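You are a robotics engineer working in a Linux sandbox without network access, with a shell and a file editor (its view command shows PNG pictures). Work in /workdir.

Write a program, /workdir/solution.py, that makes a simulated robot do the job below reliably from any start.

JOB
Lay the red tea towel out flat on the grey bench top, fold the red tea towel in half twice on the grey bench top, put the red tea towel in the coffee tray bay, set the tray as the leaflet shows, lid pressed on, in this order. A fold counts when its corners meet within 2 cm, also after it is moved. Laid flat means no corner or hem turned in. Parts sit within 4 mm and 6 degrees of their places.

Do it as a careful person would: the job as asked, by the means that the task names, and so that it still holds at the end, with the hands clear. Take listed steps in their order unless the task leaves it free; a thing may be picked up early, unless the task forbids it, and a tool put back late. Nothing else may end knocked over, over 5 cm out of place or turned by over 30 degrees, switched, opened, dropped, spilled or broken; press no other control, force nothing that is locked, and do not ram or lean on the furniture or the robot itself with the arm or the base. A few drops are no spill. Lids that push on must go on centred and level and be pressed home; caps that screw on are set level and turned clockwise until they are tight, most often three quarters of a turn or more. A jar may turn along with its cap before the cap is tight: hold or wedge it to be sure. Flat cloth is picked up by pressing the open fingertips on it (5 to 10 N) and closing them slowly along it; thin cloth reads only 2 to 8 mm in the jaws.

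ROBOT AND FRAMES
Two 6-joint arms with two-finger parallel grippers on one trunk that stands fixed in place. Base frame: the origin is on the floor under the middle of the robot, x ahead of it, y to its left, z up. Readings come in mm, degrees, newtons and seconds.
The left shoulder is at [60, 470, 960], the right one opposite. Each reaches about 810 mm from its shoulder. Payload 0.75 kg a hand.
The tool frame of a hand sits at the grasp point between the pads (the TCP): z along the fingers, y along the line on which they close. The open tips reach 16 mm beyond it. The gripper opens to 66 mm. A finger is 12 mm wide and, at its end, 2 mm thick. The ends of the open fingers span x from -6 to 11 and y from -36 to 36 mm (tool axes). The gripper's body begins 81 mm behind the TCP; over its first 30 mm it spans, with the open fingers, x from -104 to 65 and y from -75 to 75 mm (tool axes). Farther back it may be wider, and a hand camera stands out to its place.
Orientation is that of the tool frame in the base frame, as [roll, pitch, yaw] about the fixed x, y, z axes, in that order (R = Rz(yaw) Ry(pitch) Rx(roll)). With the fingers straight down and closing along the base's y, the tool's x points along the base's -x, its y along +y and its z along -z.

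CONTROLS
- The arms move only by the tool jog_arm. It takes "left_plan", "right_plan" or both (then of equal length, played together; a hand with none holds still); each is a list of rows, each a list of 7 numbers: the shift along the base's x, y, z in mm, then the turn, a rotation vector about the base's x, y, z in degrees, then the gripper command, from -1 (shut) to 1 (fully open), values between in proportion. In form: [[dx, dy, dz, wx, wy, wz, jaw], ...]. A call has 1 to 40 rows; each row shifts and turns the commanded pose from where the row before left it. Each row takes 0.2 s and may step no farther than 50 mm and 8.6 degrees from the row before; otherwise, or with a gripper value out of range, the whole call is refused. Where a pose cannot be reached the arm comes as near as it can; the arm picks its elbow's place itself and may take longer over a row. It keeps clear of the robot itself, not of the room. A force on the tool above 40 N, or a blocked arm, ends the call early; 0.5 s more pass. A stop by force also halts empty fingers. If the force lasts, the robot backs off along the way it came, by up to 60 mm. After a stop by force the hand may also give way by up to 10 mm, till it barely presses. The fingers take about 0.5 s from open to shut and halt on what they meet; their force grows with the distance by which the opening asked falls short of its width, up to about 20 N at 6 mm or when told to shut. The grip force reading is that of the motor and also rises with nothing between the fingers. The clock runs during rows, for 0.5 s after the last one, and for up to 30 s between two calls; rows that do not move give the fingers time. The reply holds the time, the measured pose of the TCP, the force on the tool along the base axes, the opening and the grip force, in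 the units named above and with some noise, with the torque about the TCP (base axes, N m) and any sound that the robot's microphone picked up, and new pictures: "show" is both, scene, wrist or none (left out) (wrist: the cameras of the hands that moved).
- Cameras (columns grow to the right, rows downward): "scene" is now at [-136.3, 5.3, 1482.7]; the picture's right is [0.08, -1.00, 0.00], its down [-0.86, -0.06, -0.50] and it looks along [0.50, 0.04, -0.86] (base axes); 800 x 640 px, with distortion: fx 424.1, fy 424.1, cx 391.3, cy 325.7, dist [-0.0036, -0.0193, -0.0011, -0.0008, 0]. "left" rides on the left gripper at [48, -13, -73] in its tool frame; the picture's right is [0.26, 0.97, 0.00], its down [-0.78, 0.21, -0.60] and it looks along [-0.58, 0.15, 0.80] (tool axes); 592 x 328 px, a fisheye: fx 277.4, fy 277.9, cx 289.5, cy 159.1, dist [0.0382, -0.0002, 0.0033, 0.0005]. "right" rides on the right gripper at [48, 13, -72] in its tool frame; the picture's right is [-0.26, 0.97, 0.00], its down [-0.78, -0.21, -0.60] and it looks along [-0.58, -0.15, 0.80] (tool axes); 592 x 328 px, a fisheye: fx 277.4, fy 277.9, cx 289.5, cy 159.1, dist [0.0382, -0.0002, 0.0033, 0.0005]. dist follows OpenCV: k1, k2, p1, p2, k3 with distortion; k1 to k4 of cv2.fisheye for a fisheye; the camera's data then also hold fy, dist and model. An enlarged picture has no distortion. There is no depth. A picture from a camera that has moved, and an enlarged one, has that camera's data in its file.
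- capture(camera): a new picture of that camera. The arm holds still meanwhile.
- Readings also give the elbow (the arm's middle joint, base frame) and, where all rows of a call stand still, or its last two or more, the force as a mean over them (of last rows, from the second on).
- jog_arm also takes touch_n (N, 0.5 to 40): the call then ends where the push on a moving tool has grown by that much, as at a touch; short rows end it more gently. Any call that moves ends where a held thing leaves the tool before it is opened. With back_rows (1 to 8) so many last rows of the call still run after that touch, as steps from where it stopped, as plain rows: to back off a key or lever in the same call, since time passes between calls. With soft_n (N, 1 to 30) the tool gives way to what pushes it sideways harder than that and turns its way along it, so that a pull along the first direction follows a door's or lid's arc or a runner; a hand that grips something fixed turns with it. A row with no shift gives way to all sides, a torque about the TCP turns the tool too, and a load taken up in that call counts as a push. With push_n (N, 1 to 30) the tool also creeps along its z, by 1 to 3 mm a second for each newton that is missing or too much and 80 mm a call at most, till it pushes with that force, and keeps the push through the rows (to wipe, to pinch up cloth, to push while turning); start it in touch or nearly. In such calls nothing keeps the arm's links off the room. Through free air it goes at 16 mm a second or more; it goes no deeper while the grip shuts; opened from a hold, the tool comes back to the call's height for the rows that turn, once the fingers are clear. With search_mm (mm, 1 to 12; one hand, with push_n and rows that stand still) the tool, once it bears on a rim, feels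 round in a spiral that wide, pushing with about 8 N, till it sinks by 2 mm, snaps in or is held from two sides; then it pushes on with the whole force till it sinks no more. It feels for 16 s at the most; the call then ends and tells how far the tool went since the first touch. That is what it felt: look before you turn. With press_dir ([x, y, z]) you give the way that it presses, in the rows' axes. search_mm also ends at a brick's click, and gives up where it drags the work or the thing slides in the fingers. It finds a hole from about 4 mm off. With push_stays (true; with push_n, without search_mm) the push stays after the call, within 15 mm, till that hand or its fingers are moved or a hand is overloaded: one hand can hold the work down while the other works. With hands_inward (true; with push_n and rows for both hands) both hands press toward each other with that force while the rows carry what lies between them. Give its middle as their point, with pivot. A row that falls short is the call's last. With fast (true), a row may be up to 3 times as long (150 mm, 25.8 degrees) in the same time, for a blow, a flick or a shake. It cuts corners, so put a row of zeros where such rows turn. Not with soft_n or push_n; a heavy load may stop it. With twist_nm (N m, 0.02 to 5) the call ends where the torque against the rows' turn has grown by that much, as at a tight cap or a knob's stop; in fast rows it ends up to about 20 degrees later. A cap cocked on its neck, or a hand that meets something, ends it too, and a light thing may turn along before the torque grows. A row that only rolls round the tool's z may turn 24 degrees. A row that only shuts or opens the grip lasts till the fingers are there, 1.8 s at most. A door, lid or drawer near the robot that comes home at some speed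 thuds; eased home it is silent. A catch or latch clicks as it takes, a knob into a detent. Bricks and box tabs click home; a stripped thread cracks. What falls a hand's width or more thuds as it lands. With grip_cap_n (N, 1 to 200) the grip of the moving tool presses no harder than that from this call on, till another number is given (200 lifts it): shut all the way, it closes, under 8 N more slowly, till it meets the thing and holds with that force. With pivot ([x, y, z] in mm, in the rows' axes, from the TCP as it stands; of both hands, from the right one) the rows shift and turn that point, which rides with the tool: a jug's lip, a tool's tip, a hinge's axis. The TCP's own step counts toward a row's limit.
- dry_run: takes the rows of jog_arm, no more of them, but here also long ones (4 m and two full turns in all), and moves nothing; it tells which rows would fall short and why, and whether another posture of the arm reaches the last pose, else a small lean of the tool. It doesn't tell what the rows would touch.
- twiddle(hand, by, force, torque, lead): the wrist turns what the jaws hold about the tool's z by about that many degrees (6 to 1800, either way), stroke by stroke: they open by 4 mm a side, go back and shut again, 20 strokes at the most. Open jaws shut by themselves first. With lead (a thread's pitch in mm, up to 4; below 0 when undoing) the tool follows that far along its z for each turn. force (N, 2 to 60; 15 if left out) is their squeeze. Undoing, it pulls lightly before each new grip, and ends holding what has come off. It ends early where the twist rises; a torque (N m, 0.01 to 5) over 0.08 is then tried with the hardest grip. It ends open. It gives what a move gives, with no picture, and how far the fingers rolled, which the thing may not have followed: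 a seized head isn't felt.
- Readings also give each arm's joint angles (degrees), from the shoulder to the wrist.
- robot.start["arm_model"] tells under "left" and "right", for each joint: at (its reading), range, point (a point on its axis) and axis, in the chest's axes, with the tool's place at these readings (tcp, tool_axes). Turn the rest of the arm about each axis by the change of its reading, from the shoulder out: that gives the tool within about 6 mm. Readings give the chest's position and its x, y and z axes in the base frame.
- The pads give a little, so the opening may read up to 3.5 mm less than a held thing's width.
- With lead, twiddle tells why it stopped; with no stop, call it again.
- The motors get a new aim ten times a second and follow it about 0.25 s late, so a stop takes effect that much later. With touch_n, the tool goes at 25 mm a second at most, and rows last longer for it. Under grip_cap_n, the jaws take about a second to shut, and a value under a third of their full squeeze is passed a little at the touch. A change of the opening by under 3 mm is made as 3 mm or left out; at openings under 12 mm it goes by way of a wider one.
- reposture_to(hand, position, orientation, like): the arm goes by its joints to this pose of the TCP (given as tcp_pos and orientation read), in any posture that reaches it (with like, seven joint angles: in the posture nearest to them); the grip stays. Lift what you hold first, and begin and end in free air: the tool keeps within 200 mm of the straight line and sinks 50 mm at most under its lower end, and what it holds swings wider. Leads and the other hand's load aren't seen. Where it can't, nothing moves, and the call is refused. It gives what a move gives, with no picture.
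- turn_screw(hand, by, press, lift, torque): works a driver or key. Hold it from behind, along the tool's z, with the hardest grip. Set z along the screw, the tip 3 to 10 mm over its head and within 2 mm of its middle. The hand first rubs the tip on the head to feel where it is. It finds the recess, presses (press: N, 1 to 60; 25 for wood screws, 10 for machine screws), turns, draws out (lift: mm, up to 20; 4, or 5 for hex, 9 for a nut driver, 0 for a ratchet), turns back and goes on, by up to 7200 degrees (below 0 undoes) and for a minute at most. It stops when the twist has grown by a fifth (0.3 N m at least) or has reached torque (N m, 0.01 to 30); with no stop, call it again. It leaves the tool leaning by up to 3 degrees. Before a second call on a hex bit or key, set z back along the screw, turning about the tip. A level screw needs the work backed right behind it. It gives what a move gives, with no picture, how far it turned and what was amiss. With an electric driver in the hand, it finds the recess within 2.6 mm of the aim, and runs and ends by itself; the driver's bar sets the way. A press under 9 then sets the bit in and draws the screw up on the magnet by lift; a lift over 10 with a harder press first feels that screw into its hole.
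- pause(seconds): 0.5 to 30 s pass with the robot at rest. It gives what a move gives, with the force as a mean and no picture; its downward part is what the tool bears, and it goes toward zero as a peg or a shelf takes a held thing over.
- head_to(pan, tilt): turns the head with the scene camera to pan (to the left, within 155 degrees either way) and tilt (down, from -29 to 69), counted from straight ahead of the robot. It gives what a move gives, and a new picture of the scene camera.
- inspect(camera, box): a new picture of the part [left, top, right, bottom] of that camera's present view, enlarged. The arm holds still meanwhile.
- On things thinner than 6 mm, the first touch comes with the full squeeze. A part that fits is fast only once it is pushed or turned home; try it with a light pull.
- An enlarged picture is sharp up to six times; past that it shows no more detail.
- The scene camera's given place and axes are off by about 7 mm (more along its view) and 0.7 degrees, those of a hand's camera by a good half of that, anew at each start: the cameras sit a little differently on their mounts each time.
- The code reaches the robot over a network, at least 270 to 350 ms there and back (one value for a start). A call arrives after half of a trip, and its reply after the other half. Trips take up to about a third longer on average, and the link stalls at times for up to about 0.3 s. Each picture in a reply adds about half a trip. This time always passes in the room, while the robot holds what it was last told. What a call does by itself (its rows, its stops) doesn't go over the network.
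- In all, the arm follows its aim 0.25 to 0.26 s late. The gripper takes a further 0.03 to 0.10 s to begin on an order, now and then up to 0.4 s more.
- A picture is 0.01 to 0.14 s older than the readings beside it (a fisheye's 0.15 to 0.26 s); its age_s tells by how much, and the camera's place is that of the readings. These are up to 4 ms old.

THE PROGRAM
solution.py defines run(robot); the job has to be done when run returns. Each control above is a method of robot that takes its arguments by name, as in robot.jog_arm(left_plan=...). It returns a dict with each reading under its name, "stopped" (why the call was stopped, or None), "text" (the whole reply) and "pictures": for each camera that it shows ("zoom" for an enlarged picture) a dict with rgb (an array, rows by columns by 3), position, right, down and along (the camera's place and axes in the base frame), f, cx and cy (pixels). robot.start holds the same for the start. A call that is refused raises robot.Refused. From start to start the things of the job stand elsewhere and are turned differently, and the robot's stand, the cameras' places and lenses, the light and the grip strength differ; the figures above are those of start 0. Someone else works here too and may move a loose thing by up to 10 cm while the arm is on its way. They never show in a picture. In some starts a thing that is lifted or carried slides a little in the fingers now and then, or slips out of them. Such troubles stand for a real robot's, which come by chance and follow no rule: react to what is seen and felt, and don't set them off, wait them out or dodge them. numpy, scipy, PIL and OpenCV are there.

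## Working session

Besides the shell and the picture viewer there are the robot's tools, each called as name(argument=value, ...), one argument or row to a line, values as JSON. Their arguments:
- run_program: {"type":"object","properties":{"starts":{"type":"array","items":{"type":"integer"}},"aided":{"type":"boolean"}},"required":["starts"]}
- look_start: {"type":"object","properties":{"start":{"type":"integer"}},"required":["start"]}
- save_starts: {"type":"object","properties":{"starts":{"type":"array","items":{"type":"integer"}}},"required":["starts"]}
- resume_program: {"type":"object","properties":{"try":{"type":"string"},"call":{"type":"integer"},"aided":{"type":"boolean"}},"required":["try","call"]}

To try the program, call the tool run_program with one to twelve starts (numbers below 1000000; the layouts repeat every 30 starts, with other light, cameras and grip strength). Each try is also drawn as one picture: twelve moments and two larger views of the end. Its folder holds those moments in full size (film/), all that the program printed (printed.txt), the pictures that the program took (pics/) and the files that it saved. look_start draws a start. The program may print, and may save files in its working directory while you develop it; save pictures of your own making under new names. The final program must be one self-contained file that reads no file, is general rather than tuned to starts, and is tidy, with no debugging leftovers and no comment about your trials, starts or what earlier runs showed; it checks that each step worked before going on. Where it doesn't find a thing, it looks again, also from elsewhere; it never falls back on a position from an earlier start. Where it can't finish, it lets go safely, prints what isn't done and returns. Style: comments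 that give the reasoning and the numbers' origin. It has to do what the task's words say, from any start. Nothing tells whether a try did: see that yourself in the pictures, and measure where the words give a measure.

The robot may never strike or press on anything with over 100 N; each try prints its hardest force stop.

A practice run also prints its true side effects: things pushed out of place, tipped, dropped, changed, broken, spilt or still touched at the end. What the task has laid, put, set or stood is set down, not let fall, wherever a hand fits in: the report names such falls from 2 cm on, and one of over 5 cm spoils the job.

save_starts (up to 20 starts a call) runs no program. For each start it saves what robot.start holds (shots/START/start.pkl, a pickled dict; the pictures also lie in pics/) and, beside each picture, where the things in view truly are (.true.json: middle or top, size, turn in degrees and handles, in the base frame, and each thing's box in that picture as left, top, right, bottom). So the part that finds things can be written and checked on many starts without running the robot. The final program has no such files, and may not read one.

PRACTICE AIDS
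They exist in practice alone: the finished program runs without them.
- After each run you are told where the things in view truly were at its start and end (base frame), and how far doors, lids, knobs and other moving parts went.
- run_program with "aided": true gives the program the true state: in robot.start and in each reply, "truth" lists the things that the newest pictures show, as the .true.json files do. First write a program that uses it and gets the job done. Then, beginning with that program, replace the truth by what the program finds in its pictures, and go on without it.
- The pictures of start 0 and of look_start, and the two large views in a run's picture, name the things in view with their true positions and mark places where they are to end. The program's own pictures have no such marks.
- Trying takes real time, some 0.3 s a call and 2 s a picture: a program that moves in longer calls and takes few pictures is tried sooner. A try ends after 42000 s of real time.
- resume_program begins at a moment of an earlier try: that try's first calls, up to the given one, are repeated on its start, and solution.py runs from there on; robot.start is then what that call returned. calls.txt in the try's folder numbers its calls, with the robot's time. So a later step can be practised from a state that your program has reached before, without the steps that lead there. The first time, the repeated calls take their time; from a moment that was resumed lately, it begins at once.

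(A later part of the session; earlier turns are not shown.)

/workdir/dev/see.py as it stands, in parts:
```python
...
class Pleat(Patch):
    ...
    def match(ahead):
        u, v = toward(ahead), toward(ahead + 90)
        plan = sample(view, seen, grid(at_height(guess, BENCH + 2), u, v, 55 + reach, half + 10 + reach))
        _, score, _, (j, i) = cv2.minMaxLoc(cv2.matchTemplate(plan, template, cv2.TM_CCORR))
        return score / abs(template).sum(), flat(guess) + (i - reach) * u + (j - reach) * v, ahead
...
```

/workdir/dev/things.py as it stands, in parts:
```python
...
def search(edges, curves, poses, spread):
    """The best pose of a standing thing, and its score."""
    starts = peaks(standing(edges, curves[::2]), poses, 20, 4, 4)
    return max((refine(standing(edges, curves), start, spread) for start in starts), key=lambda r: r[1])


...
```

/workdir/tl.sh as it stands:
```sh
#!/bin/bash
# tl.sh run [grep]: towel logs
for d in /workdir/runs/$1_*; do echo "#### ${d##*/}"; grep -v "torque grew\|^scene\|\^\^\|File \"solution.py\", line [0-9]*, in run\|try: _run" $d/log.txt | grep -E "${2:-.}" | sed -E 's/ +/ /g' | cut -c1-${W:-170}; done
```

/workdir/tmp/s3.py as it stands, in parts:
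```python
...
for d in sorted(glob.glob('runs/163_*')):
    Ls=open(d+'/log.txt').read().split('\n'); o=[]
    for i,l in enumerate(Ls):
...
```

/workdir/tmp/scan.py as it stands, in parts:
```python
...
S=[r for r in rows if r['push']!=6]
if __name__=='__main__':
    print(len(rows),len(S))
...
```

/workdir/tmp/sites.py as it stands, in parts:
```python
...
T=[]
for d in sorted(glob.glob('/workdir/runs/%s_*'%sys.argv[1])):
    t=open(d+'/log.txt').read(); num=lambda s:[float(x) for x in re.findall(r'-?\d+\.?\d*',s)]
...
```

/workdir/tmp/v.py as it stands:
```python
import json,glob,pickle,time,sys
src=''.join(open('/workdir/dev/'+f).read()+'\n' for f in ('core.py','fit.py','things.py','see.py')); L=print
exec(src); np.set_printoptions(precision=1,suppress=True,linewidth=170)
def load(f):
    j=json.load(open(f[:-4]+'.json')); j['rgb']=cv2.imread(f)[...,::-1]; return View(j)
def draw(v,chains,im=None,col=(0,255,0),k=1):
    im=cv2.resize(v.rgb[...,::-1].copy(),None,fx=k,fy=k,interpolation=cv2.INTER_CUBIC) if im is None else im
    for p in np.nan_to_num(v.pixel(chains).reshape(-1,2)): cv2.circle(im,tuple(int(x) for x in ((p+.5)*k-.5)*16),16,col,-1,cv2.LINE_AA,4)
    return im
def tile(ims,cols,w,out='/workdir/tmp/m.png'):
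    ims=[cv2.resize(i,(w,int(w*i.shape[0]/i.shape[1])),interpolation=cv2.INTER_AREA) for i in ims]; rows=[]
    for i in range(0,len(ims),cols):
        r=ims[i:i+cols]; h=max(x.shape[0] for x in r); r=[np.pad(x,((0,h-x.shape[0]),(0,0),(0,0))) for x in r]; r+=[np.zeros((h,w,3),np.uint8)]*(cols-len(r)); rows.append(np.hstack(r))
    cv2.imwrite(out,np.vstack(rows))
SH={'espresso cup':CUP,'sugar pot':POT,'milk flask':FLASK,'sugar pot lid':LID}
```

```bash
cd /workdir; cat dev/fold.py dev/m1.py dev/m3.py dev/wrap.py
```

```text
# ---------------------------------------------------------------------------
# Folding
# ---------------------------------------------------------------------------

def far_corners(bot, hems, guess, ahead, width):
    """For each hand the corner on which it is to lay its own, and the heading of that end."""
    end, ahead = find_end(bot.zoom(at_height(guess - 50 * toward(ahead), BENCH), 150 + width / 2.5), guess, ahead, width)
    v = toward(ahead + 90)
    return {arm: Hem(end + arm.side * width / 2 * v, -arm.side * v, -toward(ahead), hem.along - 2, hem.depth)
            for arm, hem in hems.items()}, ahead


def come_down(bot, pair, corners, ahead, lean, steps, reach=20):
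    """Bring each hand toward its corner by steps of (mm short, height), aiming anew by its own camera between them."""
    Rs = {arm: pair.pose(arm, at_height(corner.corner, BENCH + 22), ahead, lean)[1] for arm, corner in corners.items()}
    for k, (short, height) in enumerate(steps):
        if k:
            L('   aim',*[corner.align(arm.look(), reach)[:2] for arm, corner in corners.items()])
        bot.move({arm: [(at_height(corner.grasp - short * toward(ahead), BENCH + height) - Rs[arm] @ TIPS, Rs[arm])]
                  for arm, corner in corners.items()}, step=9)
        keep(*corners)
    L('   lean',*[(a.R[:,2]@about_z(ahead))[:2]*57.3 for a in corners])


def roll_crease(bot, corners, mapped, ahead, half):
    """Edge each hand forward until its end of the crease has rolled to the middle of the cloth.

    A pinch takes more or less cloth, by 2 cm. The crease tells how much, since it moves on in jumps of 21 mm,
    and for a pinch of the usual depth the last jump comes 37 mm short of the corner."""
    u, limits = toward(ahead), {}
    moving, middle = list(corners), sum(corner.corner for corner in mapped.values()) / 2 - half * u
    while moving:
        view = bot.zoom(at_height(middle, BENCH), 270); o=''
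        for arm in list(moving):
            short, below = (corners[arm].grasp - arm.tips) @ u, mapped[arm].to_crease(view); o+=' | %s s%.0f z%.0f B%d'%(arm.name[0],short,arm.tips[2]-740,below)
            if below < limits.setdefault(arm, np.clip(below - 10, half + 5, half + 11)) or short < 26:
                corners[arm].depth += short - 37 if short < 54 else 0
                moving.remove(arm)
        L(_n[0],o,*(['  T',(globals()['corners'](bot)@u).round(),globals()['corners'](bot)[:,2]-740] if 'truth' in bot.now else []))
        if moving and bot.rows({arm: [[*(2 * u), 0, 0, 0, arm.jaw]] * 3 for arm in moving})["stopped"]:
            raise Undone("the fold was hindered")


def first_fold(bot, site, sheet):
    """Turn the near long hem over onto the far one. Lifting it also draws the far one within reach."""
    ahead, u = 0, AHEAD
    pair, hems = take_near_hem(bot, site, sheet); L(_n[0],'HELD 1')
    start = flat(bot.left.tips + bot.right.tips) / 2
    foot = vec(max(285, site.edge + 25), start[1], BENCH)
    pair.go((foot + 5 * u + 85 * UP, ahead, -10), (foot + 135 * UP, ahead, -21),
            (foot + 20 * u + 122 * UP, ahead, -28), step=12)
    corners, ahead = far_corners(bot, hems, foot + 215 * u, ahead, LENGTH)
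    for c in corners.values(): c.depth=24; c.along=17
    mapped = copy.deepcopy(list(corners.values()))
    pair.go((foot + 65 * u + 100 * UP, ahead, -35), step=12)
    come_down(bot, pair, corners, ahead, -35, [(85, 75), (62, 60)], 35)
    roll_crease(bot, corners, dict(zip(corners, mapped)), ahead, WIDTH / 2)
    come_down(bot, pair, corners, ahead, -35, [(19, 60), (10, 42), (2, 25)]); bot.zoom(at_height(foot+130*u,740),270); pf(bot,'low')
    let_down(bot, hems)
    return Piece(site.towel(), ahead + 90)


def let_down(bot, arms):
    bot.move({arm: [(arm.p, None)] for arm in arms}, width=34)
    bot.call("pause", seconds=0.5)
    bot.move({arm: [(arm.p - 50 * arm.R[:, 2], None)] for arm in arms}, step=12)
    park(bot, *arms)


def end_grip(arm, ahead):
    """The hands lean apart, both with the camera on the left, to fit side by side at the strip's end."""
    return leaning(down(ahead + 90), -arm.side * toward(ahead + 90), 20 if arm.side > 0 else 28)


def strip_place(bot, site):
    """The near end and the heading with most room for the strip, which has to point between leaflet and tray."""
    leaflet = placed(line((0, -210, 0), (0, 210, 0), 3).reshape(-1, 3), site.leaflet)
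    tray = placed(line((-128, -185, 0), (128, -185, 0), 3).reshape(-1, 3), site.tray)

    def room(place):
        near, ahead = vec(*place[:2], 0), place[2]
        left, right = near + WIDTH / 4 * toward(ahead + 90), near - WIDTH / 4 * toward(ahead + 90)
        local = abs((np.vstack([leaflet, tray]) - near - LENGTH / 2 * toward(ahead)) @ about_z(ahead))[:, :2] - (LENGTH / 2, WIDTH / 4)
        gaps = (np.where(local.max(1) > 0, np.hypot(*local.clip(0).T), local.max(1)).min(), left[0] - site.edge, right[0] - 330,
                right[1] - (site.home[1] - 90), 590 - dist(left, bot.left.shoulder), 620 - dist(right, bot.right.shoulder))
        return min(*gaps, 35) - 0.25 * abs(ahead - 38) - 0.05 * dist(near, (345, 0))
    best = max(lattice(range(320, 421, 10), range(-70, 141, 10), range(25, 56, 5)), key=room); L('   place',best,'%.0f'%room(best))
    return vec(*best[:2], 0), best[2]


def slew(bot, site, strip):
    """Turn the strip on the bench until one end points at the robot, where both hands reach it."""
    near, ahead = strip_place(bot, site)
    middle, half = near + LENGTH / 2 * toward(ahead), LENGTH / 2 - 40
    drag(bot, {arm: [strip.middle + t * (middle - strip.middle)    # drawn apart a little, so that it stays smooth
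                     + arm.side * (half + 3 * (t > 0)) * toward(strip.ahead + t * (ahead - strip.ahead)) for t in np.linspace(0, 1, 10)]
               for arm in (bot.left, bot.right)})
    return Piece(site.towel(), ahead)


def scoop(bot, arm, hem, R, entry):
    """Take a corner of several layers by its faces: a finger goes under where the hem is raised, and runs along it."""
    R, opening = leaning(R, hem.inward, 45), 64
    lower = -np.sign(R[2, 1]) * R[:, 1]
    finger = R @ TIPS + opening / 2 * lower

    def at(along, depth, z):
        return at_height(hem.corner + along * hem.leg + depth * hem.inward, z) - finger, R
    arm.move(*travel(arm, *at(20, -25, BENCH + 35)), width=FULL_WIDTH, step=45)
    arm.calibrate()
    f=hem.align(arm.look(), 32)
    arm.go(*at(20, -20, BENCH + 15), width=opening, step=12)
    arm.rows(still(arm, 8), **pressing(3))
    floor = (arm.p + finger)[2]
    g=hem.align(arm.look(), 20, lambda p: floor); L('   scoop shift',f[:2],g[:2],'floor %.0f'%floor)
    arm.move(at(25, -25, floor + 25), at(entry - 4, -20, floor + 25), at(entry - 2, -10, floor + 2), step=8)
    arm.go(*at(entry, hem.depth, floor + 2), step=6, **pressing(2)); arm.look(); pf(bot,'under')
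    arm.move(at(entry - 10, hem.depth + 2, floor + 5), at(hem.along, hem.depth, floor + 4), step=5); h=copy.deepcopy(hem); h.align(arm.look(),20,lambda p: floor+10); d=arm.p+finger-h.corner; L('   in jaws %.0f %.0f'%(d@hem.leg,d@hem.inward),'moved',((h.corner-hem.corner)@np.array([hem.leg,hem.inward]).T)); pf(bot,'slid')
    widths = np.append(np.linspace(opening, 12, 6), [0, 0, 0])
    arm.rows([[*(less / 2 * lower), 0, 0, 0, jaw_for(width)] for less, width in zip(-np.diff(widths), widths[1:])])


def second_fold(bot, site, strip):
    """Turn the strip's near end over onto its far one. Lifting it also draws the far one within reach."""
    arms, ahead, u = (bot.left, bot.right), strip.ahead, strip.u
    left, right = arms
    hems = {arm: Hem(corner.point, -arm.side * strip.v, u, along, depth)
            for arm, corner, (along, depth) in zip(arms, strip.spread.quad(ahead), ((P.get('al',14), P.get('dl',27)), (20, 21)))}
    hems[left].rise = P.get('up',25)
    pinch(bot, {left: hems[left]}, {left: end_grip(left, ahead)}, thick=2); L(_n[0],'HELD K')
    scoop(bot, right, hems[right], end_grip(right, ahead), strip.width - 50); L(_n[0],'HELD 2')
    start = flat(left.tips + right.tips) / 2
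    pair = Pair(bot, (left.tips - right.tips) @ strip.v - 3, {arm: end_grip(arm, 0) for arm in arms}); L('   span %.0f'%pair.span)
    bot.move({arm: arm.arc(*pair.pose(arm, at_height(start + arm.side * pair.span / 2 * strip.v, BENCH + 55), ahead, 0))
              for arm in arms}, step=10, twist=5); held(right,hems[right])
    # The crease is to lie as near as the head still sees it, and as far right as the hand keeps off the crockery.
    crease = vec(max(300, site.edge + 70), max(site.home[1] - 120, -125), BENCH)
    pair.go((crease - 15 * u + 110 * UP, ahead, -7), (crease - 66 * u + 175 * UP, ahead, -13), (crease - 30 * u + 150 * UP, ahead, -18), step=12)
    corners, ahead = far_corners(bot, hems, crease + LENGTH / 2 * u, ahead, strip.width)
    for corner in corners.values():
        corner.along, corner.depth = corner.along + 5, 24
    end, u = sum(corner.grasp for corner in corners.values()) / 2, toward(ahead)
    mapped = dict(zip(corners, copy.deepcopy(list(corners.values())))); snap(bot,'far',corners[right].corner)
    pair.go(*[(at_height(end - short * u, BENCH + height), ahead, -22) for short, height in ((175, 135), (135, 95))], step=11)
    come_down(bot, pair, corners, ahead, -22, [(100, 70), (80, 60)], 35)
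    def note():
        view=bot.zoom(at_height(end-100*u,750),190); L(_n[0],*[' | %s s%.0f z%.0f B%d'%(a.name[0],(corners[a].grasp-a.tips)@u,a.tips[2]-740,mapped[a].to_crease(view)) for a in arms]); uv(bot,ahead,'  ')
    for a in arms: corners[a].align(a.look(),20)
    come_down(bot, pair, corners, ahead, -22, [(62, 58), (46, 55)]); note()
    come_down(bot, pair, corners, ahead, -22, [(31, 40), (19, 25)]); note(); right.look()
    let_down(bot, arms)
    return Piece(site.towel(), ahead)


# ---------------------------------------------------------------------------
# Into the bay
# ---------------------------------------------------------------------------

def sight_bay(bot, site):
    """Hold the empty hand over the bay and find where it truly is there."""
    arm, bay = bot.left, placed(BAY, site.tray)
    sight, R = Sight(arm), down(site.tray[2] + 90)
    arm.move(*travel(arm, at_height(bay + vec(30, 0, 0), 850), R), width=FULL_WIDTH, step=45)
    for _ in range(3):
        v=sight.look(placed(np.concatenate([TRAY_EDGES, TRAY_FOOT]), site.tray), bay).view; dbg(drawn(v,placed(np.concatenate([TRAY_EDGES, TRAY_FOOT]), site.tray)))
        if sight.sure:
            return sight.offset
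    return np.zeros(3)


def put_in_bay(bot, site, packet):
    """Tow the packet over the rim by its closed corner. Hanging, it would fall open; trailing, its layers stay as they lie."""
    arm = bot.left
    start = packet.middle - (packet.length / 2 - 35) * packet.u + (packet.width / 2 - 32) * packet.v
    goal = flat(placed(vec(70, -265, 0), site.tray))
    bend = vec(start[0], 0.65 * start[1] + 0.35 * goal[1], 0)
    drag(bot, {arm: [*np.linspace(start, bend, 4)[:3], *np.linspace(bend, goal - vec(10, 50, 0), 6), goal]})
    packet = Piece(site.towel(), -60); uv(bot,packet.ahead,'SHOVED'); snap(bot,'shoved',packet.middle+60*packet.u-45*packet.v)
    bay, along = placed(BAY, site.tray) - flat(sight_bay(bot, site)), site.tray[2]; L(_n[0],'BAY',bay)
    hem = Hem(packet.middle - packet.length / 2 * packet.u + packet.width / 2 * packet.v, -packet.v, packet.u, P.get('a3',12), P.get('d3',34))
    pinch(bot, {arm: hem}, {arm: upright(arm, hem.spot, packet.u, side=packet.ahead + 90)}, thick=2.5); L(_n[0],'HELD 3'); pf(bot,'held')
    def over(x, y, z, spine):
        return reaching(arm, at_height(bay + about_z(along) @ vec(x, y, 0), BENCH + z), down(along + spine + 90))
    x, y, _ = about_z(-along) @ (arm.tips - bay); H=P.get('H',65)
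    arm.move(over(x, y + 20, H, packet.ahead), over(85, -160, H, -55), step=14); pf(bot,'down')
    arm.move(over(85, 0, H, -53), step=14); pf(bot,'down')
    arm.move(over(60, 35, H, -42), over(0, 55, H, -22), over(-40, 62, H - 10, -8), over(-74, 62, 34, 0), step=10); bot.zoom(bay,200); pf(bot,'in'); L(_n[0],'IN')
    keep(arm)
    arm.go(*over(-70, 58, 24, 0), step=6)
    arm.grip(24)
    bot.call("pause", seconds=0.5)
    arm.go(arm.p + 60 * UP, step=10)
    park(bot, arm); snap(bot,'bay',bay+vec(30,-20,0),150); pf(bot,'BAYED')


def bring_tray_back(bot, site):
    """Each hand draws the tray as far as it reaches. It stops 12 mm short, for the finger between it and the board."""
    for _ in range(5):
        site.see_tray()
        if dist(site.tray, site.home) < 30:
            return
        arm = bot.left if site.tray[1] > 230 else bot.right
        site.pull_tray(arm, -1, 185 if arm is bot.left else site.home[1] + 12)
        park(bot, arm)
    raise Undone("the tray would not slide back")
def run(robot):
    P.update(PARAMS)
    bot=Bot(robot); site=Site(bot); holder=None
    for k in range(4):
        if bot.now['clock']>750: return
        try:
            sheet=lay_flat(bot,site,holder); L('FLAT',_n[0],bot.now['clock'])
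            strip=first_fold(bot,site,sheet); pf(bot,'FOLD1'); uv(bot,strip.ahead,'  ')
            if strip.length>415 or strip.width>165: raise Undone('strip')
            for s in (1,-1): snap(bot,'strip',strip.middle+s*150*strip.u-30*strip.v)
            strip=slew(bot,site,strip); pf(bot,'SLEWED')
            for s in (1,-1): snap(bot,'slewed',strip.middle+s*150*strip.u-30*strip.v)
            packet=second_fold(bot,site,strip); uv(bot,packet.ahead,'FOLD2'); snap(bot,'packet',packet.middle+60*packet.u-45*packet.v)
            if packet.length>225 or packet.width>185: raise Undone('packet')
            put_in_bay(bot,site,packet); uv(bot,0,'BAY'); break
        except Undone as e:
            L(_n[0],'UNDONE',e); holder=one_hand(bot)
    if bot.now['clock']>1200: return
    bring_tray_back(bot,site); L(_n[0],'BACK',bot.now['clock'],site.tray-site.home); uv(bot,0,'BACK')
    if bot.now['clock']>900: return
    set_tray(bot,site.tray,site.leaflet)
def run(robot):
    P.update(PARAMS)
    bot=Bot(robot); site=Site(bot); holder=None
    while bot.now['clock']<P['T']-330:
        try:
            take_diagonal(bot,site,holder or pick_up(bot,site)); lay_triangle(bot,site); pair=take_long_hem(bot,site); L(_n[0],'LONG HEM')
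            while 1:
                lay_sheet(bot,site,pair); sheet=site.towel(); pt(bot,'SHEET')
                if bot.now['clock']>P['T']-150: return
                if flaws(sheet)<18: break
                pair,_=take_near_hem(bot,site,sheet); L(_n[0],'NEAR HEM',bot.now['clock'])
            strip=first_fold(bot,site,sheet); pf(bot,'FOLD1'); uv(bot,strip.ahead,'  ')
            for s in (1,-1): snap(bot,'strip',strip.middle+s*150*strip.u-30*strip.v)
            return
        except Undone as e:
            L(_n[0],'UNDONE',e); holder=one_hand(bot)
_run=run
def run(robot):
    try: _run(robot)
    except Exception:
        import traceback; L(traceback.format_exc()[-900:])
```

```bash
cd /workdir; cat dev/see.py dev/dbg.py
```

```text
# ---------------------------------------------------------------------------
# Seeing the towel
# ---------------------------------------------------------------------------

# The towel's size when it lies flat, measured in the head's picture.
LENGTH, WIDTH = 392.0, 295.0


class Undone(Exception):
    """A step did not come out as it should."""


def red(view):
    """Red cloth: green and blue both far under red and close to each other, unlike wood."""
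    r, g, b = np.moveaxis(cv2.GaussianBlur(view.rgb, (0, 0), 0.8).astype(np.float32) + 4, -1, 0)
    mask = (r - g > 0.17 * r) & (np.abs(g - b) < 0.33 * (r - g)) & (r > 35)
    return cv2.morphologyEx(mask.astype(np.uint8), cv2.MORPH_OPEN, np.ones((3, 3), np.uint8))


def votes(view):
    """1 on cloth, -1 on bare bench, 0 where the dark fingers hide which it is."""
    cloth, light = red(view), view.rgb.max(2)
    bare = (light > 0.4 * np.percentile(light, 90)) & (cloth == 0)
    return cloth.astype(np.float32) - cv2.erode(bare.astype(np.uint8), np.ones((3, 3), np.uint8))


def sample(view, image, points):
    uv = view.pixel(points).astype(np.float32)
    return cv2.remap(image, uv[..., 0], uv[..., 1], cv2.INTER_LINEAR)


def grid(origin, u, v, rows, columns):
    """Points a millimetre apart, so many to either side of an origin along two directions."""
    a, b = np.mgrid[-rows:rows + 1, -columns:columns + 1]
    return origin + a[..., None] * u + b[..., None] * v


def outlines(mask, least=150):
    """Outlines of the patches of a mask, the largest first."""
    found = cv2.findContours(mask, cv2.RETR_EXTERNAL, cv2.CHAIN_APPROX_NONE)[0]
    return [c[:, 0].astype(float) for c in sorted(found, key=cv2.contourArea, reverse=True)
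            if cv2.contourArea(c) >= least]


def meet(origins, rays):
    """The point nearest to some rays, and by how much the farthest of them misses it."""
    across = [np.eye(3) - np.outer(d, d) for d in rays]
    point = np.linalg.solve(sum(across), sum(A @ o for A, o in zip(across, origins)))
    return point, max(np.linalg.norm(A @ (point - o)) for A, o in zip(across, origins))


def hanging_outline(view, plumb):
    """The outline of the hanging towel, on the upright plane through `plumb` that faces the camera."""
    facing = unit(flat(plumb - view.position))
    for outline in outlines(red(view)):
        d = view.ray(outline)
        points = view.position + d * ((plumb - view.position) @ facing / np.maximum(d @ facing, 0.05))[:, None]
        if np.hypot(*(points - plumb)[:, :2].T).min() < 90:
            return points
    raise Undone("the hanging towel is not in sight")


def lowest(points):
    return points[points[:, 2] < points[:, 2].min() + 1].mean(0)


class Corner:
    """A vertex of the towel's outline with the directions of the two edges that leave it."""

    def __init__(self, ring, i):
        self.tip, self.legs, middles = ring[i], [], []
        for way in (1, -1):
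            leg = ring[(i + way * np.arange(5, 28)) % len(ring)]
            along = np.linalg.svd(leg - leg.mean(0))[2][0]
            self.legs.append(along * np.sign(along @ (leg[-1] - leg[0])))
            middles.append(leg.mean(0))
        self.angle = float(np.degrees(np.arccos(np.clip(self.legs[0] @ self.legs[1], -1, 1))))
        self.point = meet(middles, self.legs)[0] if 40 < self.angle < 140 else self.tip
        self.blunt = dist(self.point, self.tip)


class Spread:
    """The towel as it lies on the bench: its outline, a point every 2 mm, and the corners of that."""

    def __init__(self, view):
        self.view = view
        patches = [view.on_level(outline, BENCH + 2) for outline in outlines(red(view))]
        patches = [p for p in patches if (abs(np.median(p, 0)[:2] - (480, 100)) < (330, 700)).all()]
        if not patches:
            raise Undone("the towel is not in sight on the bench")
        outline = ndimage.gaussian_filter1d(patches[0], 1.5, axis=0, mode="wrap")
        run = np.concatenate([[0], np.cumsum(np.linalg.norm(np.diff(outline, axis=0), axis=1))])
        ring = np.column_stack([np.interp(np.arange(0, run[-1], 2), run, outline[:, k]) for k in range(3)])
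        area = cv2.contourArea(ring[:, :2].astype(np.float32), oriented=True)
        self.ring, self.area = ring if area > 0 else ring[::-1], abs(area)
        back, on = self.ring - np.roll(self.ring, 12, 0), np.roll(self.ring, -12, 0) - self.ring
        bend = np.degrees(np.arctan2(np.cross(back, on)[:, 2], (back * on).sum(1)))
        sharpest = (bend == ndimage.maximum_filter1d(bend, 25, mode="wrap")) & (bend > 35)
        self.corners = [Corner(self.ring, i) for i in np.flatnonzero(sharpest)]

    def depth(self, point):
        """How far a point lies inside the outline."""
        return cv2.pointPolygonTest(self.ring[:, :2].astype(np.float32), (float(point[0]), float(point[1])), True)

    def quad(self, ahead=0):
        """The corners near left, near right, far left and far right, looking along a heading."""
        if len(self.corners) < 4:
            raise Undone("the towel does not show four corners")
        return [max(self.corners, key=lambda c: c.point @ toward(ahead + off)) for off in (135, -135, 45, -45)]


class Hem:
    """Where to pinch a hem: `along` mm from its corner, the inner finger `depth` mm onto the cloth."""

    sweep, rise, bias, push = 1, 30, 0, 6

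    def __init__(self, corner, leg, other_leg, along=22, depth=24):
        self.corner, self.leg, self.other_leg = flat(corner), unit(flat(leg)), unit(flat(other_leg))
        self.inward = np.cross(UP, self.leg) * np.sign(np.cross(UP, self.leg) @ self.other_leg)
        self.along, self.depth = along, depth
        self.shift = np.zeros(3)    # from where the head saw it to where the hand does

    width = property(lambda self: self.depth + 13)
    spot = property(lambda self: self.corner + self.along * self.leg + (self.depth - self.width / 2) * self.inward)
    grasp = property(lambda self: self.corner + self.along * self.leg + self.depth * self.inward)

    def align(self, view, reach, level=lambda p: BENCH + 2):
        """Move the corner to where a picture shows it; `level` gives the bench's height in that camera's frame."""
        wedge = grid(self.corner, self.leg, self.other_leg, 80, 80)
        off = grid(np.zeros(2), vec(1, 0), vec(0, 1), 80, 80)
        seen = sample(view, votes(view), wedge + np.multiply.outer(level(wedge), UP))
        gain = seen[::-1, ::-1].cumsum(0).cumsum(1)[::-1, ::-1] - 0.1 * (off * off).sum(-1)
        best = np.unravel_index(np.argmax(np.where(abs(off).max(-1) <= reach, gain, -np.inf)), gain.shape)
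        shift = wedge[best] - self.corner
        self.corner, self.shift = wedge[best], self.shift + shift
        return shift

    def to_crease(self, view):
        """How far inward from the corner the cloth ends, as it shows against the bench."""
        band = grid(self.corner + 40 * self.leg + 200 * self.inward + (BENCH + 2) * UP, self.inward, self.leg, 100, 15)
        return 100 + int(np.argmax(sample(view, votes(view), band).sum(1).cumsum()))


class Patch(Hem):
    """Where to pinch with both fingers on the cloth, which needs no aim."""

    def __init__(self, spot, closing):
        super().__init__(spot - 17 * closing, np.cross(UP, closing), closing, 0, 47)

    def align(self, view, reach, level=None):
        return np.zeros(3)


def hem_offset(view, point, inward, reach=35):
    """How far inward from a point the cloth begins."""
    band = grid(point, inward, np.cross(UP, inward), reach, 20)
    return int(np.argmin(sample(view, votes(view), band).sum(1).cumsum() + abs(np.arange(-reach, reach + 1)))) - reach


class Pleat(Patch):
    """Where to pinch up a pleat square to a hem, which makes an arch of the hem."""

    sweep, push = 0, 10

    def __init__(self, point, across):
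        super().__init__(point + 14 * across, np.cross(UP, across))
        self.across = across

    def align(self, view, reach, level=lambda p: BENCH + 2):
        edge = self.spot - 14 * self.across
        shift = hem_offset(view, at_height(edge, level(edge)), self.across, reach) * self.across
        self.corner = self.corner + shift
        return shift


def creases(view, points):
    """How plainly an edge runs along the rows of a grid of points, 0 to 1. A hem shows as a thin line even on cloth."""
    strip = sample(view, np.log(view.rgb.astype(np.float32) + 10), points)
    step = np.linalg.norm(ndimage.gaussian_filter(strip, (2.5, 1, 0), order=(0, 1, 0)), axis=2)
    return np.clip((step / np.median(step) - 2) / 3, 0, 1)


def hem_shows(view, start, way, length):
    """How much of a hem can be followed from a corner, 0 to 1."""
    seen = creases(view, grid(start + length / 2 * way, way, np.cross(UP, way), length // 2, 50))[::4]
    best = -0.3 * abs(np.arange(-50, 51.0))
    for row in seen:
        best = row + np.maximum(best, ndimage.maximum_filter1d(best, 3) - 0.15)
    return best.max() / len(seen)


def find_end(view, guess, ahead, width, reach=70):
    """The middle of a free end of the cloth and the heading in which it points, found by its three edges."""
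    seen, half = votes(view), int(width / 2)
    a, b = np.mgrid[-55:56, -half - 10:half + 11]
    outside = np.maximum(a, abs(b) - width / 2)
    template = np.where(abs(outside) < 10, -np.sign(outside), 0).astype(np.float32)

    def match(ahead):
        u, v = toward(ahead), toward(ahead + 90)
        plan = sample(view, seen, grid(at_height(guess, BENCH + 2), u, v, 55 + reach, half + 10 + reach))
        _, score, _, (j, i) = cv2.minMaxLoc(cv2.matchTemplate(plan, template, cv2.TM_CCORR))
        return score / abs(template).sum(), flat(guess) + (i - reach) * u + (j - reach) * v, ahead
    score, end, ahead = max(map(match, ahead + np.arange(-24, 25)), key=lambda found: found[0]); L('   end %.2f'%score,end[:2],'%.0f'%ahead,'guess off',(end-guess)[:2])
    if score < 0.3:
        raise Undone("the towel's far end does not lie flat")
    return end, ahead


class Piece:
    """The folded towel as the head sees it: the least rectangle round it, lengthwise along about a heading."""

    def __init__(self, spread, ahead):
        def extent(ahead):
            return np.percentile(spread.ring @ about_z(ahead)[:, :2], (3, 97), axis=0)
        self.spread = spread
        self.ahead = min(ahead + np.arange(-40, 40, 0.5), key=lambda ahead: np.ptp(extent(ahead), axis=0).prod())
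        self.u, self.v = toward(self.ahead), toward(self.ahead + 90)
        self.length, self.width = np.ptp(extent(self.ahead), axis=0)
        self.middle = extent(self.ahead).mean(0) @ (self.u, self.v); L('   piece',self.middle[:2],'%.0f  %.0f x %.0f fill %.3f'%(self.ahead,self.length,self.width,spread.area/self.length/self.width))
import pickle
np.set_printoptions(precision=1,suppress=True,linewidth=170)
_f=open('log.txt','w'); _n=[0]
def L(*a): print(*a,file=_f,flush=True)
_call=Bot.call
def _c(self,control,**k):
    r=_call(self,control,**k); _n[0]+=1
    if r.get('stopped'): L('   STOP',_n[0],r['stopped'][:100])
    for l in r['text'].split('\n'):
        if 'sound' in l or 'short' in l: L('   ',_n[0],l[:140])
    for a in ('left','right'):
        q=self.now[a+'_joint angles']; bad=q[5]<0 or abs(q[4])>170
        if bad!=_flip.get(a,False): L('   FLIP',_n[0],a,q); _flip[a]=bad
    return r
_flip={}; P={}
Bot.call=_c
def st(a,tag=''): L(_n[0],tag,a.bot.now['clock'],a.name[0],'p',a.p,'F',a.force,'w',a.width,a.bot.now[a.name+'_grasp_force'])
def towel(b):
    t=[x for x in b.now.get('truth',[]) if x['name']=='red tea towel']
    return t[0] if t else None
def pt(b,tag=''):
    t=towel(b); L(_n[0],tag,'t=%.0f'%b.now['clock'],t and ' '.join('%d,%d,%d'%(c[0],c[1],c[2]-740) for c in t['own_corners'])+' top %d open %.2f'%(t['top_z']-740,t['lies_open']))
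def corners(b): return np.array(towel(b)['own_corners'],float) if towel(b) else np.zeros((4,3))
def near(b,p):
    C=corners(b); return flat(C[np.argmin(np.hypot(*(C-p)[:,:2].T))])
def thing(b,n): return [x for x in b.now['truth'] if x['name']==n][0]
def look(b,tag,yc=-30):
    v=b.zoom(vec(430,yc,740),400); s=Spread(v); pt(b,tag)
    L('  area %.0f'%(s.area/1000),[(c.point[:2].astype(int).tolist(),int(c.angle),int(c.blunt)) for c in s.corners]); return s
_k=[0]
def dbg(im): _k[0]+=1; cv2.imwrite('dbg%03d.png'%_k[0],im)
def show(v,item,curves=None):
    im=v.rgb[...,::-1].copy()
    for c,col in ((curves,(255,0,255)),(item.shape.outline(item.pose[None],v.position),(0,255,0))):
        if c is not None:
            for p in v.pixel(c).reshape(-1,2):
                if abs(p).max()<2000: cv2.circle(im,tuple(int(x) for x in p*16),12,col,-1,cv2.LINE_AA,4)
    _k[0]+=1; cv2.imwrite('dbg%03d_%03d.jpg'%(_k[0],_n[0]),im)
def tr(b,item,goal):
    if 'truth' not in b.now: return
    T=[x for x in b.now['truth'] if x['name'] in('espresso cup','sugar pot','milk flask','sugar pot lid') and (x['name']=='sugar pot lid')==(item.kind=='lid')]; t=[x for x in b.now['truth'] if x['name']=='coffee tray']
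    if not T or not t: return
    c=(item.top+item.foot)/2; x=min(T,key=lambda x:dist(x['centre'],c)); rings=placed(RINGS,[*t[0]['centre'][:2],t[0]['yaw']+90]); ring=min(rings,key=lambda r:dist(r,goal.top))
    tt=vec(*x['centre'])-at_height(ring,(goal.top+goal.foot)[2]/2); L('      true',tt,x['foot_top_z'] if item.kind=='lid' and 'foot_top_z' in x else '','tilt',x['tilt'],'%.0f'%item.tilt,'ERR',c-(goal.top+goal.foot)/2-tt)
def drawn(v,curves):
    im=v.rgb[...,::-1].copy()
    for p in np.nan_to_num(v.pixel(curves).reshape(-1,2)):
        if abs(p).max()<2000: cv2.circle(im,tuple(int(x) for x in p*16),12,(255,0,255),-1,cv2.LINE_AA,4)
    return im
def pf(b,tag='',*_):
    if 'truth' not in b.now: return
    if not towel(b) or tag in('held','down'): b.call('capture',camera='scene')
    t=towel(b)
    if not t: return
    C=corners(b); D=np.linalg.norm(C[:,None]-C,axis=2); o=np.sort(D[np.triu_indices(4,1)])
    y=[x for x in b.now['truth'] if x['name']=='coffee tray bay']; K=np.array(t['corners'])[:,:2]
    L(_n[0],tag,'t=%.0f'%b.now['clock'],' '.join('%d,%d,%d'%(c[0],c[1],c[2]-740) for c in C),'top %d open %.2f'%(t['top_z']-740,t['lies_open']),'GAP',*(o[[0,1,5]].round() if o[5]<100 else o[:2].round()),*(['bay',K.min(0)-y[0]['top'][:2],K.max(0)-y[0]['top'][:2]] if y and tag[:3]=='BAY' else []))
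SITES={265.4:([440.4,52.2,.4],[659.6,-27.5,-.1],218,290,87,[422.7,589.3,-6.4],-4),361.8:([489.2,-104.4,-.5],[711,-187.1,-1.7],268,293,0,[482.7,426,-2.9],-4.7),
882.6:([413.8,-43.5,-.6],[632.9,-121.3,-2],236,290,0,[412.9,515,-.3],11.6),408.8:([460,7.6,.7],[699.3,-87.2,-.3],237,290,43,[451.4,569.9,-1.8],4.7),
247.8:([397.1,-154.1,.3],[623.6,-242.8,-1.2],222,284,-21,[425.7,380.8,5.8],2.2),266.9:([447.5,-96.9,-.2],[675.8,-194.1,-2.1],225,290,0,[448.7,450.3,-1.2],10)}
def resumed(b):
    b.call('head_to',pan=8,tilt=47); t=np.array(thing(b,'coffee tray')['centre'][:2])
    home,leaflet,edge,near,middle,tray,e=min(SITES.values(),key=lambda s:dist(s[5],t))
    s=Site.__new__(Site); s.bot=b; s.home,s.leaflet,s.tray=vec(*home),vec(*leaflet),vec(*tray); s.edge,s.near,s.middle,s.aside=edge,near,middle,home[1]+545
    b.scene_error[2]=e; return s
def crease(view,end,h,width,half):
    u=toward(h); M=sample(view,votes(view),grid(at_height(end-half*u,BENCH+2),u,toward(h+90),60,int(width/2))); n=M.shape[1]
    return np.array([half+60-int(np.argmin(M[:,k].sum(1).cumsum())) for k in (slice(n-45,n-15),slice(15,45))])
def held(a,hem):
    a.look()
    if not towel(a.bot): return
    C=corners(a.bot); C=C[np.linalg.norm(C-a.tips,axis=1)<70]; s=np.sign(a.R[:,1]@hem.inward)
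    L('     HOLD',a.name[0],'d%d'%hem.depth,'w %.1f f %.0f'%(a.width,a.bot.now[a.name+'_grasp_force']),*['(%.0f %.0f %.0f)'%tuple((c-a.tips)@a.R*(1,s,-1)) for c in C])
def uv(b,h,tag=''):
    if not towel(b): return
    C=corners(b); z=C[:,2]-740; C=(C-C[np.argmin(z+1e-3*np.arange(4))])@about_z(h); D=np.linalg.norm(C[:,None]-C,axis=2)
    L(_n[0],tag,'UV',*['(%.0f %.0f %.0f)'%(c[0],c[1],k) for c,k in zip(C,z)],'top %d MAX %.0f'%(towel(b)['top_z']-740,D.max()))
def snap(b,tag,p,size=133):
    v=b.zoom(at_height(p,742),size); _k[0]+=1
    pickle.dump((v.__dict__,corners(b),p),open('snap%03d_%s.pkl'%(_k[0],tag),'wb')); return v
_rng=np.random.default_rng()
def draw(hems):
    if not P.get('scan') or not all(getattr(h,'near',0) for h in hems.values()): return 6,6
    for h in hems.values():
        h.along,h.depth,h.bias,h.sweep=[float(_rng.choice(c)) for c in ((22,33,44),(17,21,25),(-1.5,-.5,.5),(0,1))]; h.along+=h.extra
    return float(_rng.choice((5,10))),int(_rng.choice((2,6)))
def bites(b):
    C=corners(b)
    for a in (b.left,b.right):
        D=C[np.argsort(-a.side*C[:,1])[:2]]; D=D[np.argsort(D[:,2])]; L('   BITE',a.name[0],'%.0f'%(295-(a.tips[2]-D[0,2])),*['%.0f'%x for x in (D[1]-a.tips)*(1,a.side,1)],'%.0f'%np.linalg.norm(D[1]-D[0]))
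```

```bash
cd /workdir; W=150 ./tl.sh 165 "trace|moved|HOLD|FOLD1|UNDONE|DRAGGED" | awk '/####/{p=($2 ~ /s(55|56|57|37)/)} p'; cat tmp/lc.py
```

```text
# lc.py cols RUNsS:call,call ... the picture taken by that call number (or the last one before it)
exec(open('/workdir/tmp/v.py').read())
import re
ims=[]; cols=int(sys.argv[1]); w=min(1500//cols,600)
for a in sys.argv[2:]:
    d,ps=a.split(':'); D=glob.glob('/workdir/runs/'+(d.replace('s','_start') if 's' in d else d+'_*'))[0]
    F=sorted(glob.glob(D+'/pics/*.png'),key=lambda f:int(f.split('/')[-1].split('_')[0])); F=[f for f in F if not f.split('/')[-1].startswith('000')]
    C=[int(l.split()[0].strip(':.')) for l in open(D+'/calls.txt') if re.search('capture|inspect|head_to',l)]
    C=C[-len(F):]
    for p in ps.split(','):
        k=max(i for i,c in enumerate(C) if c<=int(p)); f=F[k]; im=cv2.imread(f)
        if im.shape[1]==592: im=im[:,90:500]
        im=cv2.resize(im,(w,int(w*.8)),interpolation=cv2.INTER_AREA)
        im=(255*(im/255.)**.8).astype(np.uint8); cv2.putText(im,'%s c%d %s'%(d,C[k],f.split('/')[-1][:-4]),(3,14),0,.45,(0,255,255),1); ims.append(im)
tile(ims,cols,w)
```

```bash
cd /workdir; W=150 ./tl.sh 165 "trace|moved|HOLD|FOLD1|UNDONE|DRAGGED|UV" | awk '/####/{p=($2 ~ /start(55|56|57|37)/)} p'
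```

```text
#### 165_start37
 HOLD l d47 w 5.3 f 33 (7 64 -26) (-16 -5 18)
 HOLD l d26 w 1.9 f 33 (16 -17 17)
151 DRAGGED t=300 636,163,7 622,-185,24 359,-215,1 354,180,1 top 24 open 0.89
 HOLD l d47 w 2.6 f 33
180 trace r [-3.1 14. ] [-25. 4.9] floor 749 750 751 entry 123 off -13
 moved -3 3
 HOLD r d21 w 1.9 f 33 (-5 -2 41)
204 trace l [-15. 7.9] [-4. -9.] floor 745 740 736 entry 308 off 35
 moved -10 0
 HOLD l d21 w 1.9 f 33 (19 -2 25)
243 FOLD1 t=458 480,163,1 462,-219,2 492,-195,1 475,188,1 top 19 open 0.51 GAP 25.0 38.0
243 UV (0 0 1) (-382 21 2) (-358 -9 1) (25 5 1) top 19 MAX 407
#### 165_start55
 HOLD l d47 w 4.0 f 33 (-56 28 -13) (-35 -42 23) (53 30 -18)
 HOLD r d26 w 1.6 f 33 (26 -8 -1)
197 DRAGGED t=339 367,226,1 355,-167,1 580,-164,6 540,216,3 top 26 open 0.75
 HOLD l d47 w 2.8 f 11
226 trace r [-14.4 21.4] [-2.9 3.1] floor 744 742 744 entry 72 off -11
 moved -3 9
 HOLD r d21 w 2.0 f 33 (5 1 27)
250 trace l [-25.9 4.7] [-6.8 8.2] floor 742 741 744 entry 315 off 30
 moved -4 8
 HOLD l d21 w 1.2 f 33 (29 3 8)
282 DRAGGED t=510 611,223,5 629,-164,1 367,-177,1 363,217,2 top 20 open 0.85
 HOLD l d47 w 3.2 f 12
312 trace r [-13.1 19.9] [-25. 4.9] floor 745 743 742 entry 80 off -20
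 moved 0 15
 HOLD r d21 w 2.0 f 33 (13 -2 26)
336 trace l [ 4. -2.] [-25. 6.9] floor 746 741 745 entry 314 off 9
 moved -4 -2
 HOLD l d21 w 1.2 f 32 (-9 4 45)
367 FOLD1 t=659 487,218,4 493,-167,1 449,-173,9 410,210,6 top 20 open 0.44 GAP 45.0 77.0
367 UV (385 -1 4) (0 0 1) (-5 44 9) (378 76 6) top 20 MAX 393
#### 165_start56
 HOLD l d47 w 2.3 f 13 (-22 30 -34)
 HOLD l d26 w 1.6 f 26 (26 -6 2)
123 DRAGGED t=276 612,189,4 648,-201,1 358,-216,1 365,179,1 top 23 open 0.92
 HOLD l d47 w 2.9 f 6
151 trace r [-16. -8.] [ 2. -0.] floor 743 743 748 entry 137 off 0
 moved -2 8
 HOLD r d21 w 1.8 f 26 (3 -1 26)
175 trace l [ -5. -24.] [-24. -7.] floor 746 747 747 entry 277 off 24
 moved -7 10
 HOLD l d21 w 1.8 f 26 (47 -4 5)
220 FOLD1 t=447 522,210,4 455,-179,1 522,-121,2 492,246,16 top 21 open 0.52 GAP 48.0 89.0
220 UV (391 -57 4) (0 0 1) (60 -65 2) (426 -26 16) top 21 MAX 427
#### 165_start57
 HOLD l d47 w 4.8 f 33 (23 42 -40) (-39 -18 -25)
107 UNDONE the hanging towel is not in sight
 HOLD l d26 w 1.8 f 33 (27 -8 1) (-60 -31 -14)
224 DRAGGED t=381 656,193,2 643,-189,1 356,-178,1 360,218,4 top 7 open 0.97
 HOLD l d47 w 2.9 f 8
254 trace r [-17.1 -12.9] [-8. -3.] floor 744 743 743 entry 117 off 4
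 moved 4 10
 HOLD r d21 w 1.8 f 33 (-3 -2 23)
278 trace l [ -4.1 -19. ] [-17. -1.9] floor 744 744 745 entry 289 off 8
 moved -6 9
 HOLD l d21 w 1.5 f 33 (46 10 5)
313 FOLD1 t=538 494,197,3 485,-176,1 490,-160,4 471,227,1 top 19 open 0.50 GAP 17.0 38.0
313 UV (373 -6 3) (0 0 1) (16 -5 4) (403 18 1) top 19 MAX 403
```

```bash
cd /workdir; sed -n 240,282p runs/165_start57/calls.txt | cut -c1-70; python3 tmp/lc.py 4 165s57:243,246,250,252,254,256,258,260,267,270,274,276,278,280,282,284
```

```text
240 419.7 s jog_arm
241 426.1 s jog_arm
242 426.4 s capture
243 427.0 s capture
244 428.9 s jog_arm
245 431.3 s jog_arm
246 431.7 s capture
247 434.0 s jog_arm
248 435.0 s jog_arm
249 437.5 s jog_arm
250 437.8 s capture
251 441.0 s jog_arm
252 441.4 s capture
253 444.4 s jog_arm
254 444.7 s capture
255 447.1 s jog_arm
256 447.4 s capture
257 450.1 s jog_arm
258 450.4 s capture
259 451.6 s jog_arm
260 451.9 s capture
261 454.5 s jog_arm
262 455.8 s jog_arm
263 459.8 s jog_arm
264 460.1 s capture
265 465.7 s jog_arm
266 466.1 s capture
267 466.6 s capture
268 468.6 s jog_arm
269 471.0 s jog_arm
270 471.4 s capture
271 474.7 s jog_arm
272 475.9 s jog_arm
273 478.4 s jog_arm
274 478.7 s capture
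275 481.7 s jog_arm
276 482.1 s capture
277 485.1 s jog_arm
278 485.4 s capture
279 490.2 s jog_arm
280 490.5 s capture
281 495.4 s jog_arm
282 495.8 s capture
```

View /workdir/tmp/m.png

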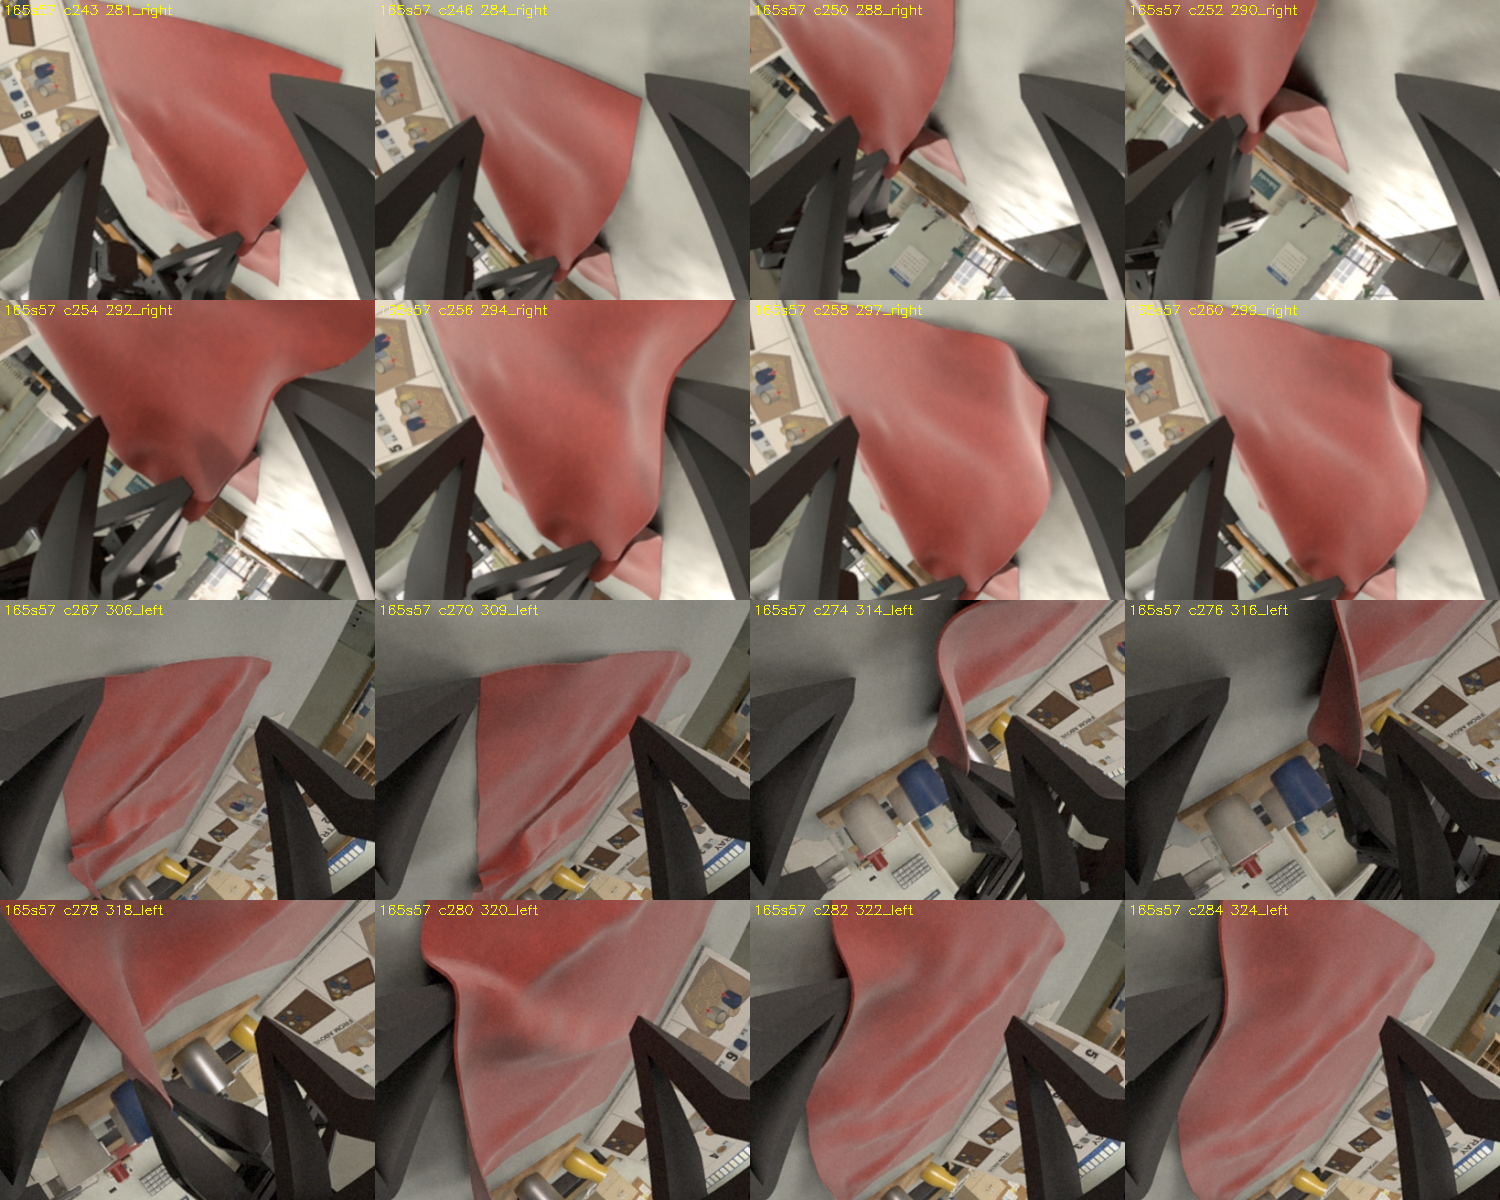

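```bash
cd /workdir; cat tmp/v.py; cat > tmp/tr.py <<'E'
exec(open('/workdir/tmp/v.py').read())
import re
def pics(D):
    F=sorted(glob.glob(D+'/pics/*.png'),key=lambda f:int(f.split('/')[-1].split('_')[0])); F=[f for f in F if not f.split('/')[-1].startswith('000')]
    C=[int(l.split()[0].strip(':.')) for l in open(D+'/calls.txt') if re.search('capture|inspect|head_to',l)]
    return dict(zip(C[-len(F):],F))
def cases(run):
    for D in sorted(glob.glob('/workdir/runs/%s_*'%run)):
        Pc=pics(D); T=open(D+'/log.txt').read().split('\n')
        for i,l in enumerate(T):
            m=re.match(r'(\d+) +trace (\w)',l)
            if m:
                n=int(m[1]); h=[x for x in T[i:i+6] if 'HOLD' in x]
                yield D[-2:],m[2],n,Pc,(h[0].split('w')[1] if h else '')
if __name__=='__main__':
    ims=[]
    for s,a,n,Pc,h in cases(165):
        for d in (4,6):
            im=cv2.imread(Pc[n+d]); im=im[:220,270:490] if a=='r' else im[:220,90:310][:,::-1]
            im=(255*(im/255.)**.7).astype(np.uint8).copy(); cv2.putText(im,s+a+(re.sub(r'f \d+','',h) if d==6 else ''),(3,210),0,.5,(0,255,255),1); ims.append(im)
    tile(ims,8,200)
E
python3 tmp/tr.py
```

```text
import json,glob,pickle,time,sys
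src=''.join(open('/workdir/dev/'+f).read()+'\n' for f in ('core.py','fit.py','things.py','see.py')); L=print
exec(src); np.set_printoptions(precision=1,suppress=True,linewidth=170)
def load(f):
    j=json.load(open(f[:-4]+'.json')); j['rgb']=cv2.imread(f)[...,::-1]; return View(j)
def draw(v,chains,im=None,col=(0,255,0),k=1):
    im=cv2.resize(v.rgb[...,::-1].copy(),None,fx=k,fy=k,interpolation=cv2.INTER_CUBIC) if im is None else im
    for p in np.nan_to_num(v.pixel(chains).reshape(-1,2)): cv2.circle(im,tuple(int(x) for x in ((p+.5)*k-.5)*16),16,col,-1,cv2.LINE_AA,4)
    return im
def tile(ims,cols,w,out='/workdir/tmp/m.png'):
    ims=[cv2.resize(i,(w,int(w*i.shape[0]/i.shape[1])),interpolation=cv2.INTER_AREA) for i in ims]; rows=[]
    for i in range(0,len(ims),cols):
        r=ims[i:i+cols]; h=max(x.shape[0] for x in r); r=[np.pad(x,((0,h-x.shape[0]),(0,0),(0,0))) for x in r]; r+=[np.zeros((h,w,3),np.uint8)]*(cols-len(r)); rows.append(np.hstack(r))
    cv2.imwrite(out,np.vstack(rows))
SH={'espresso cup':CUP,'sugar pot':POT,'milk flask':FLASK,'sugar pot lid':LID}
```

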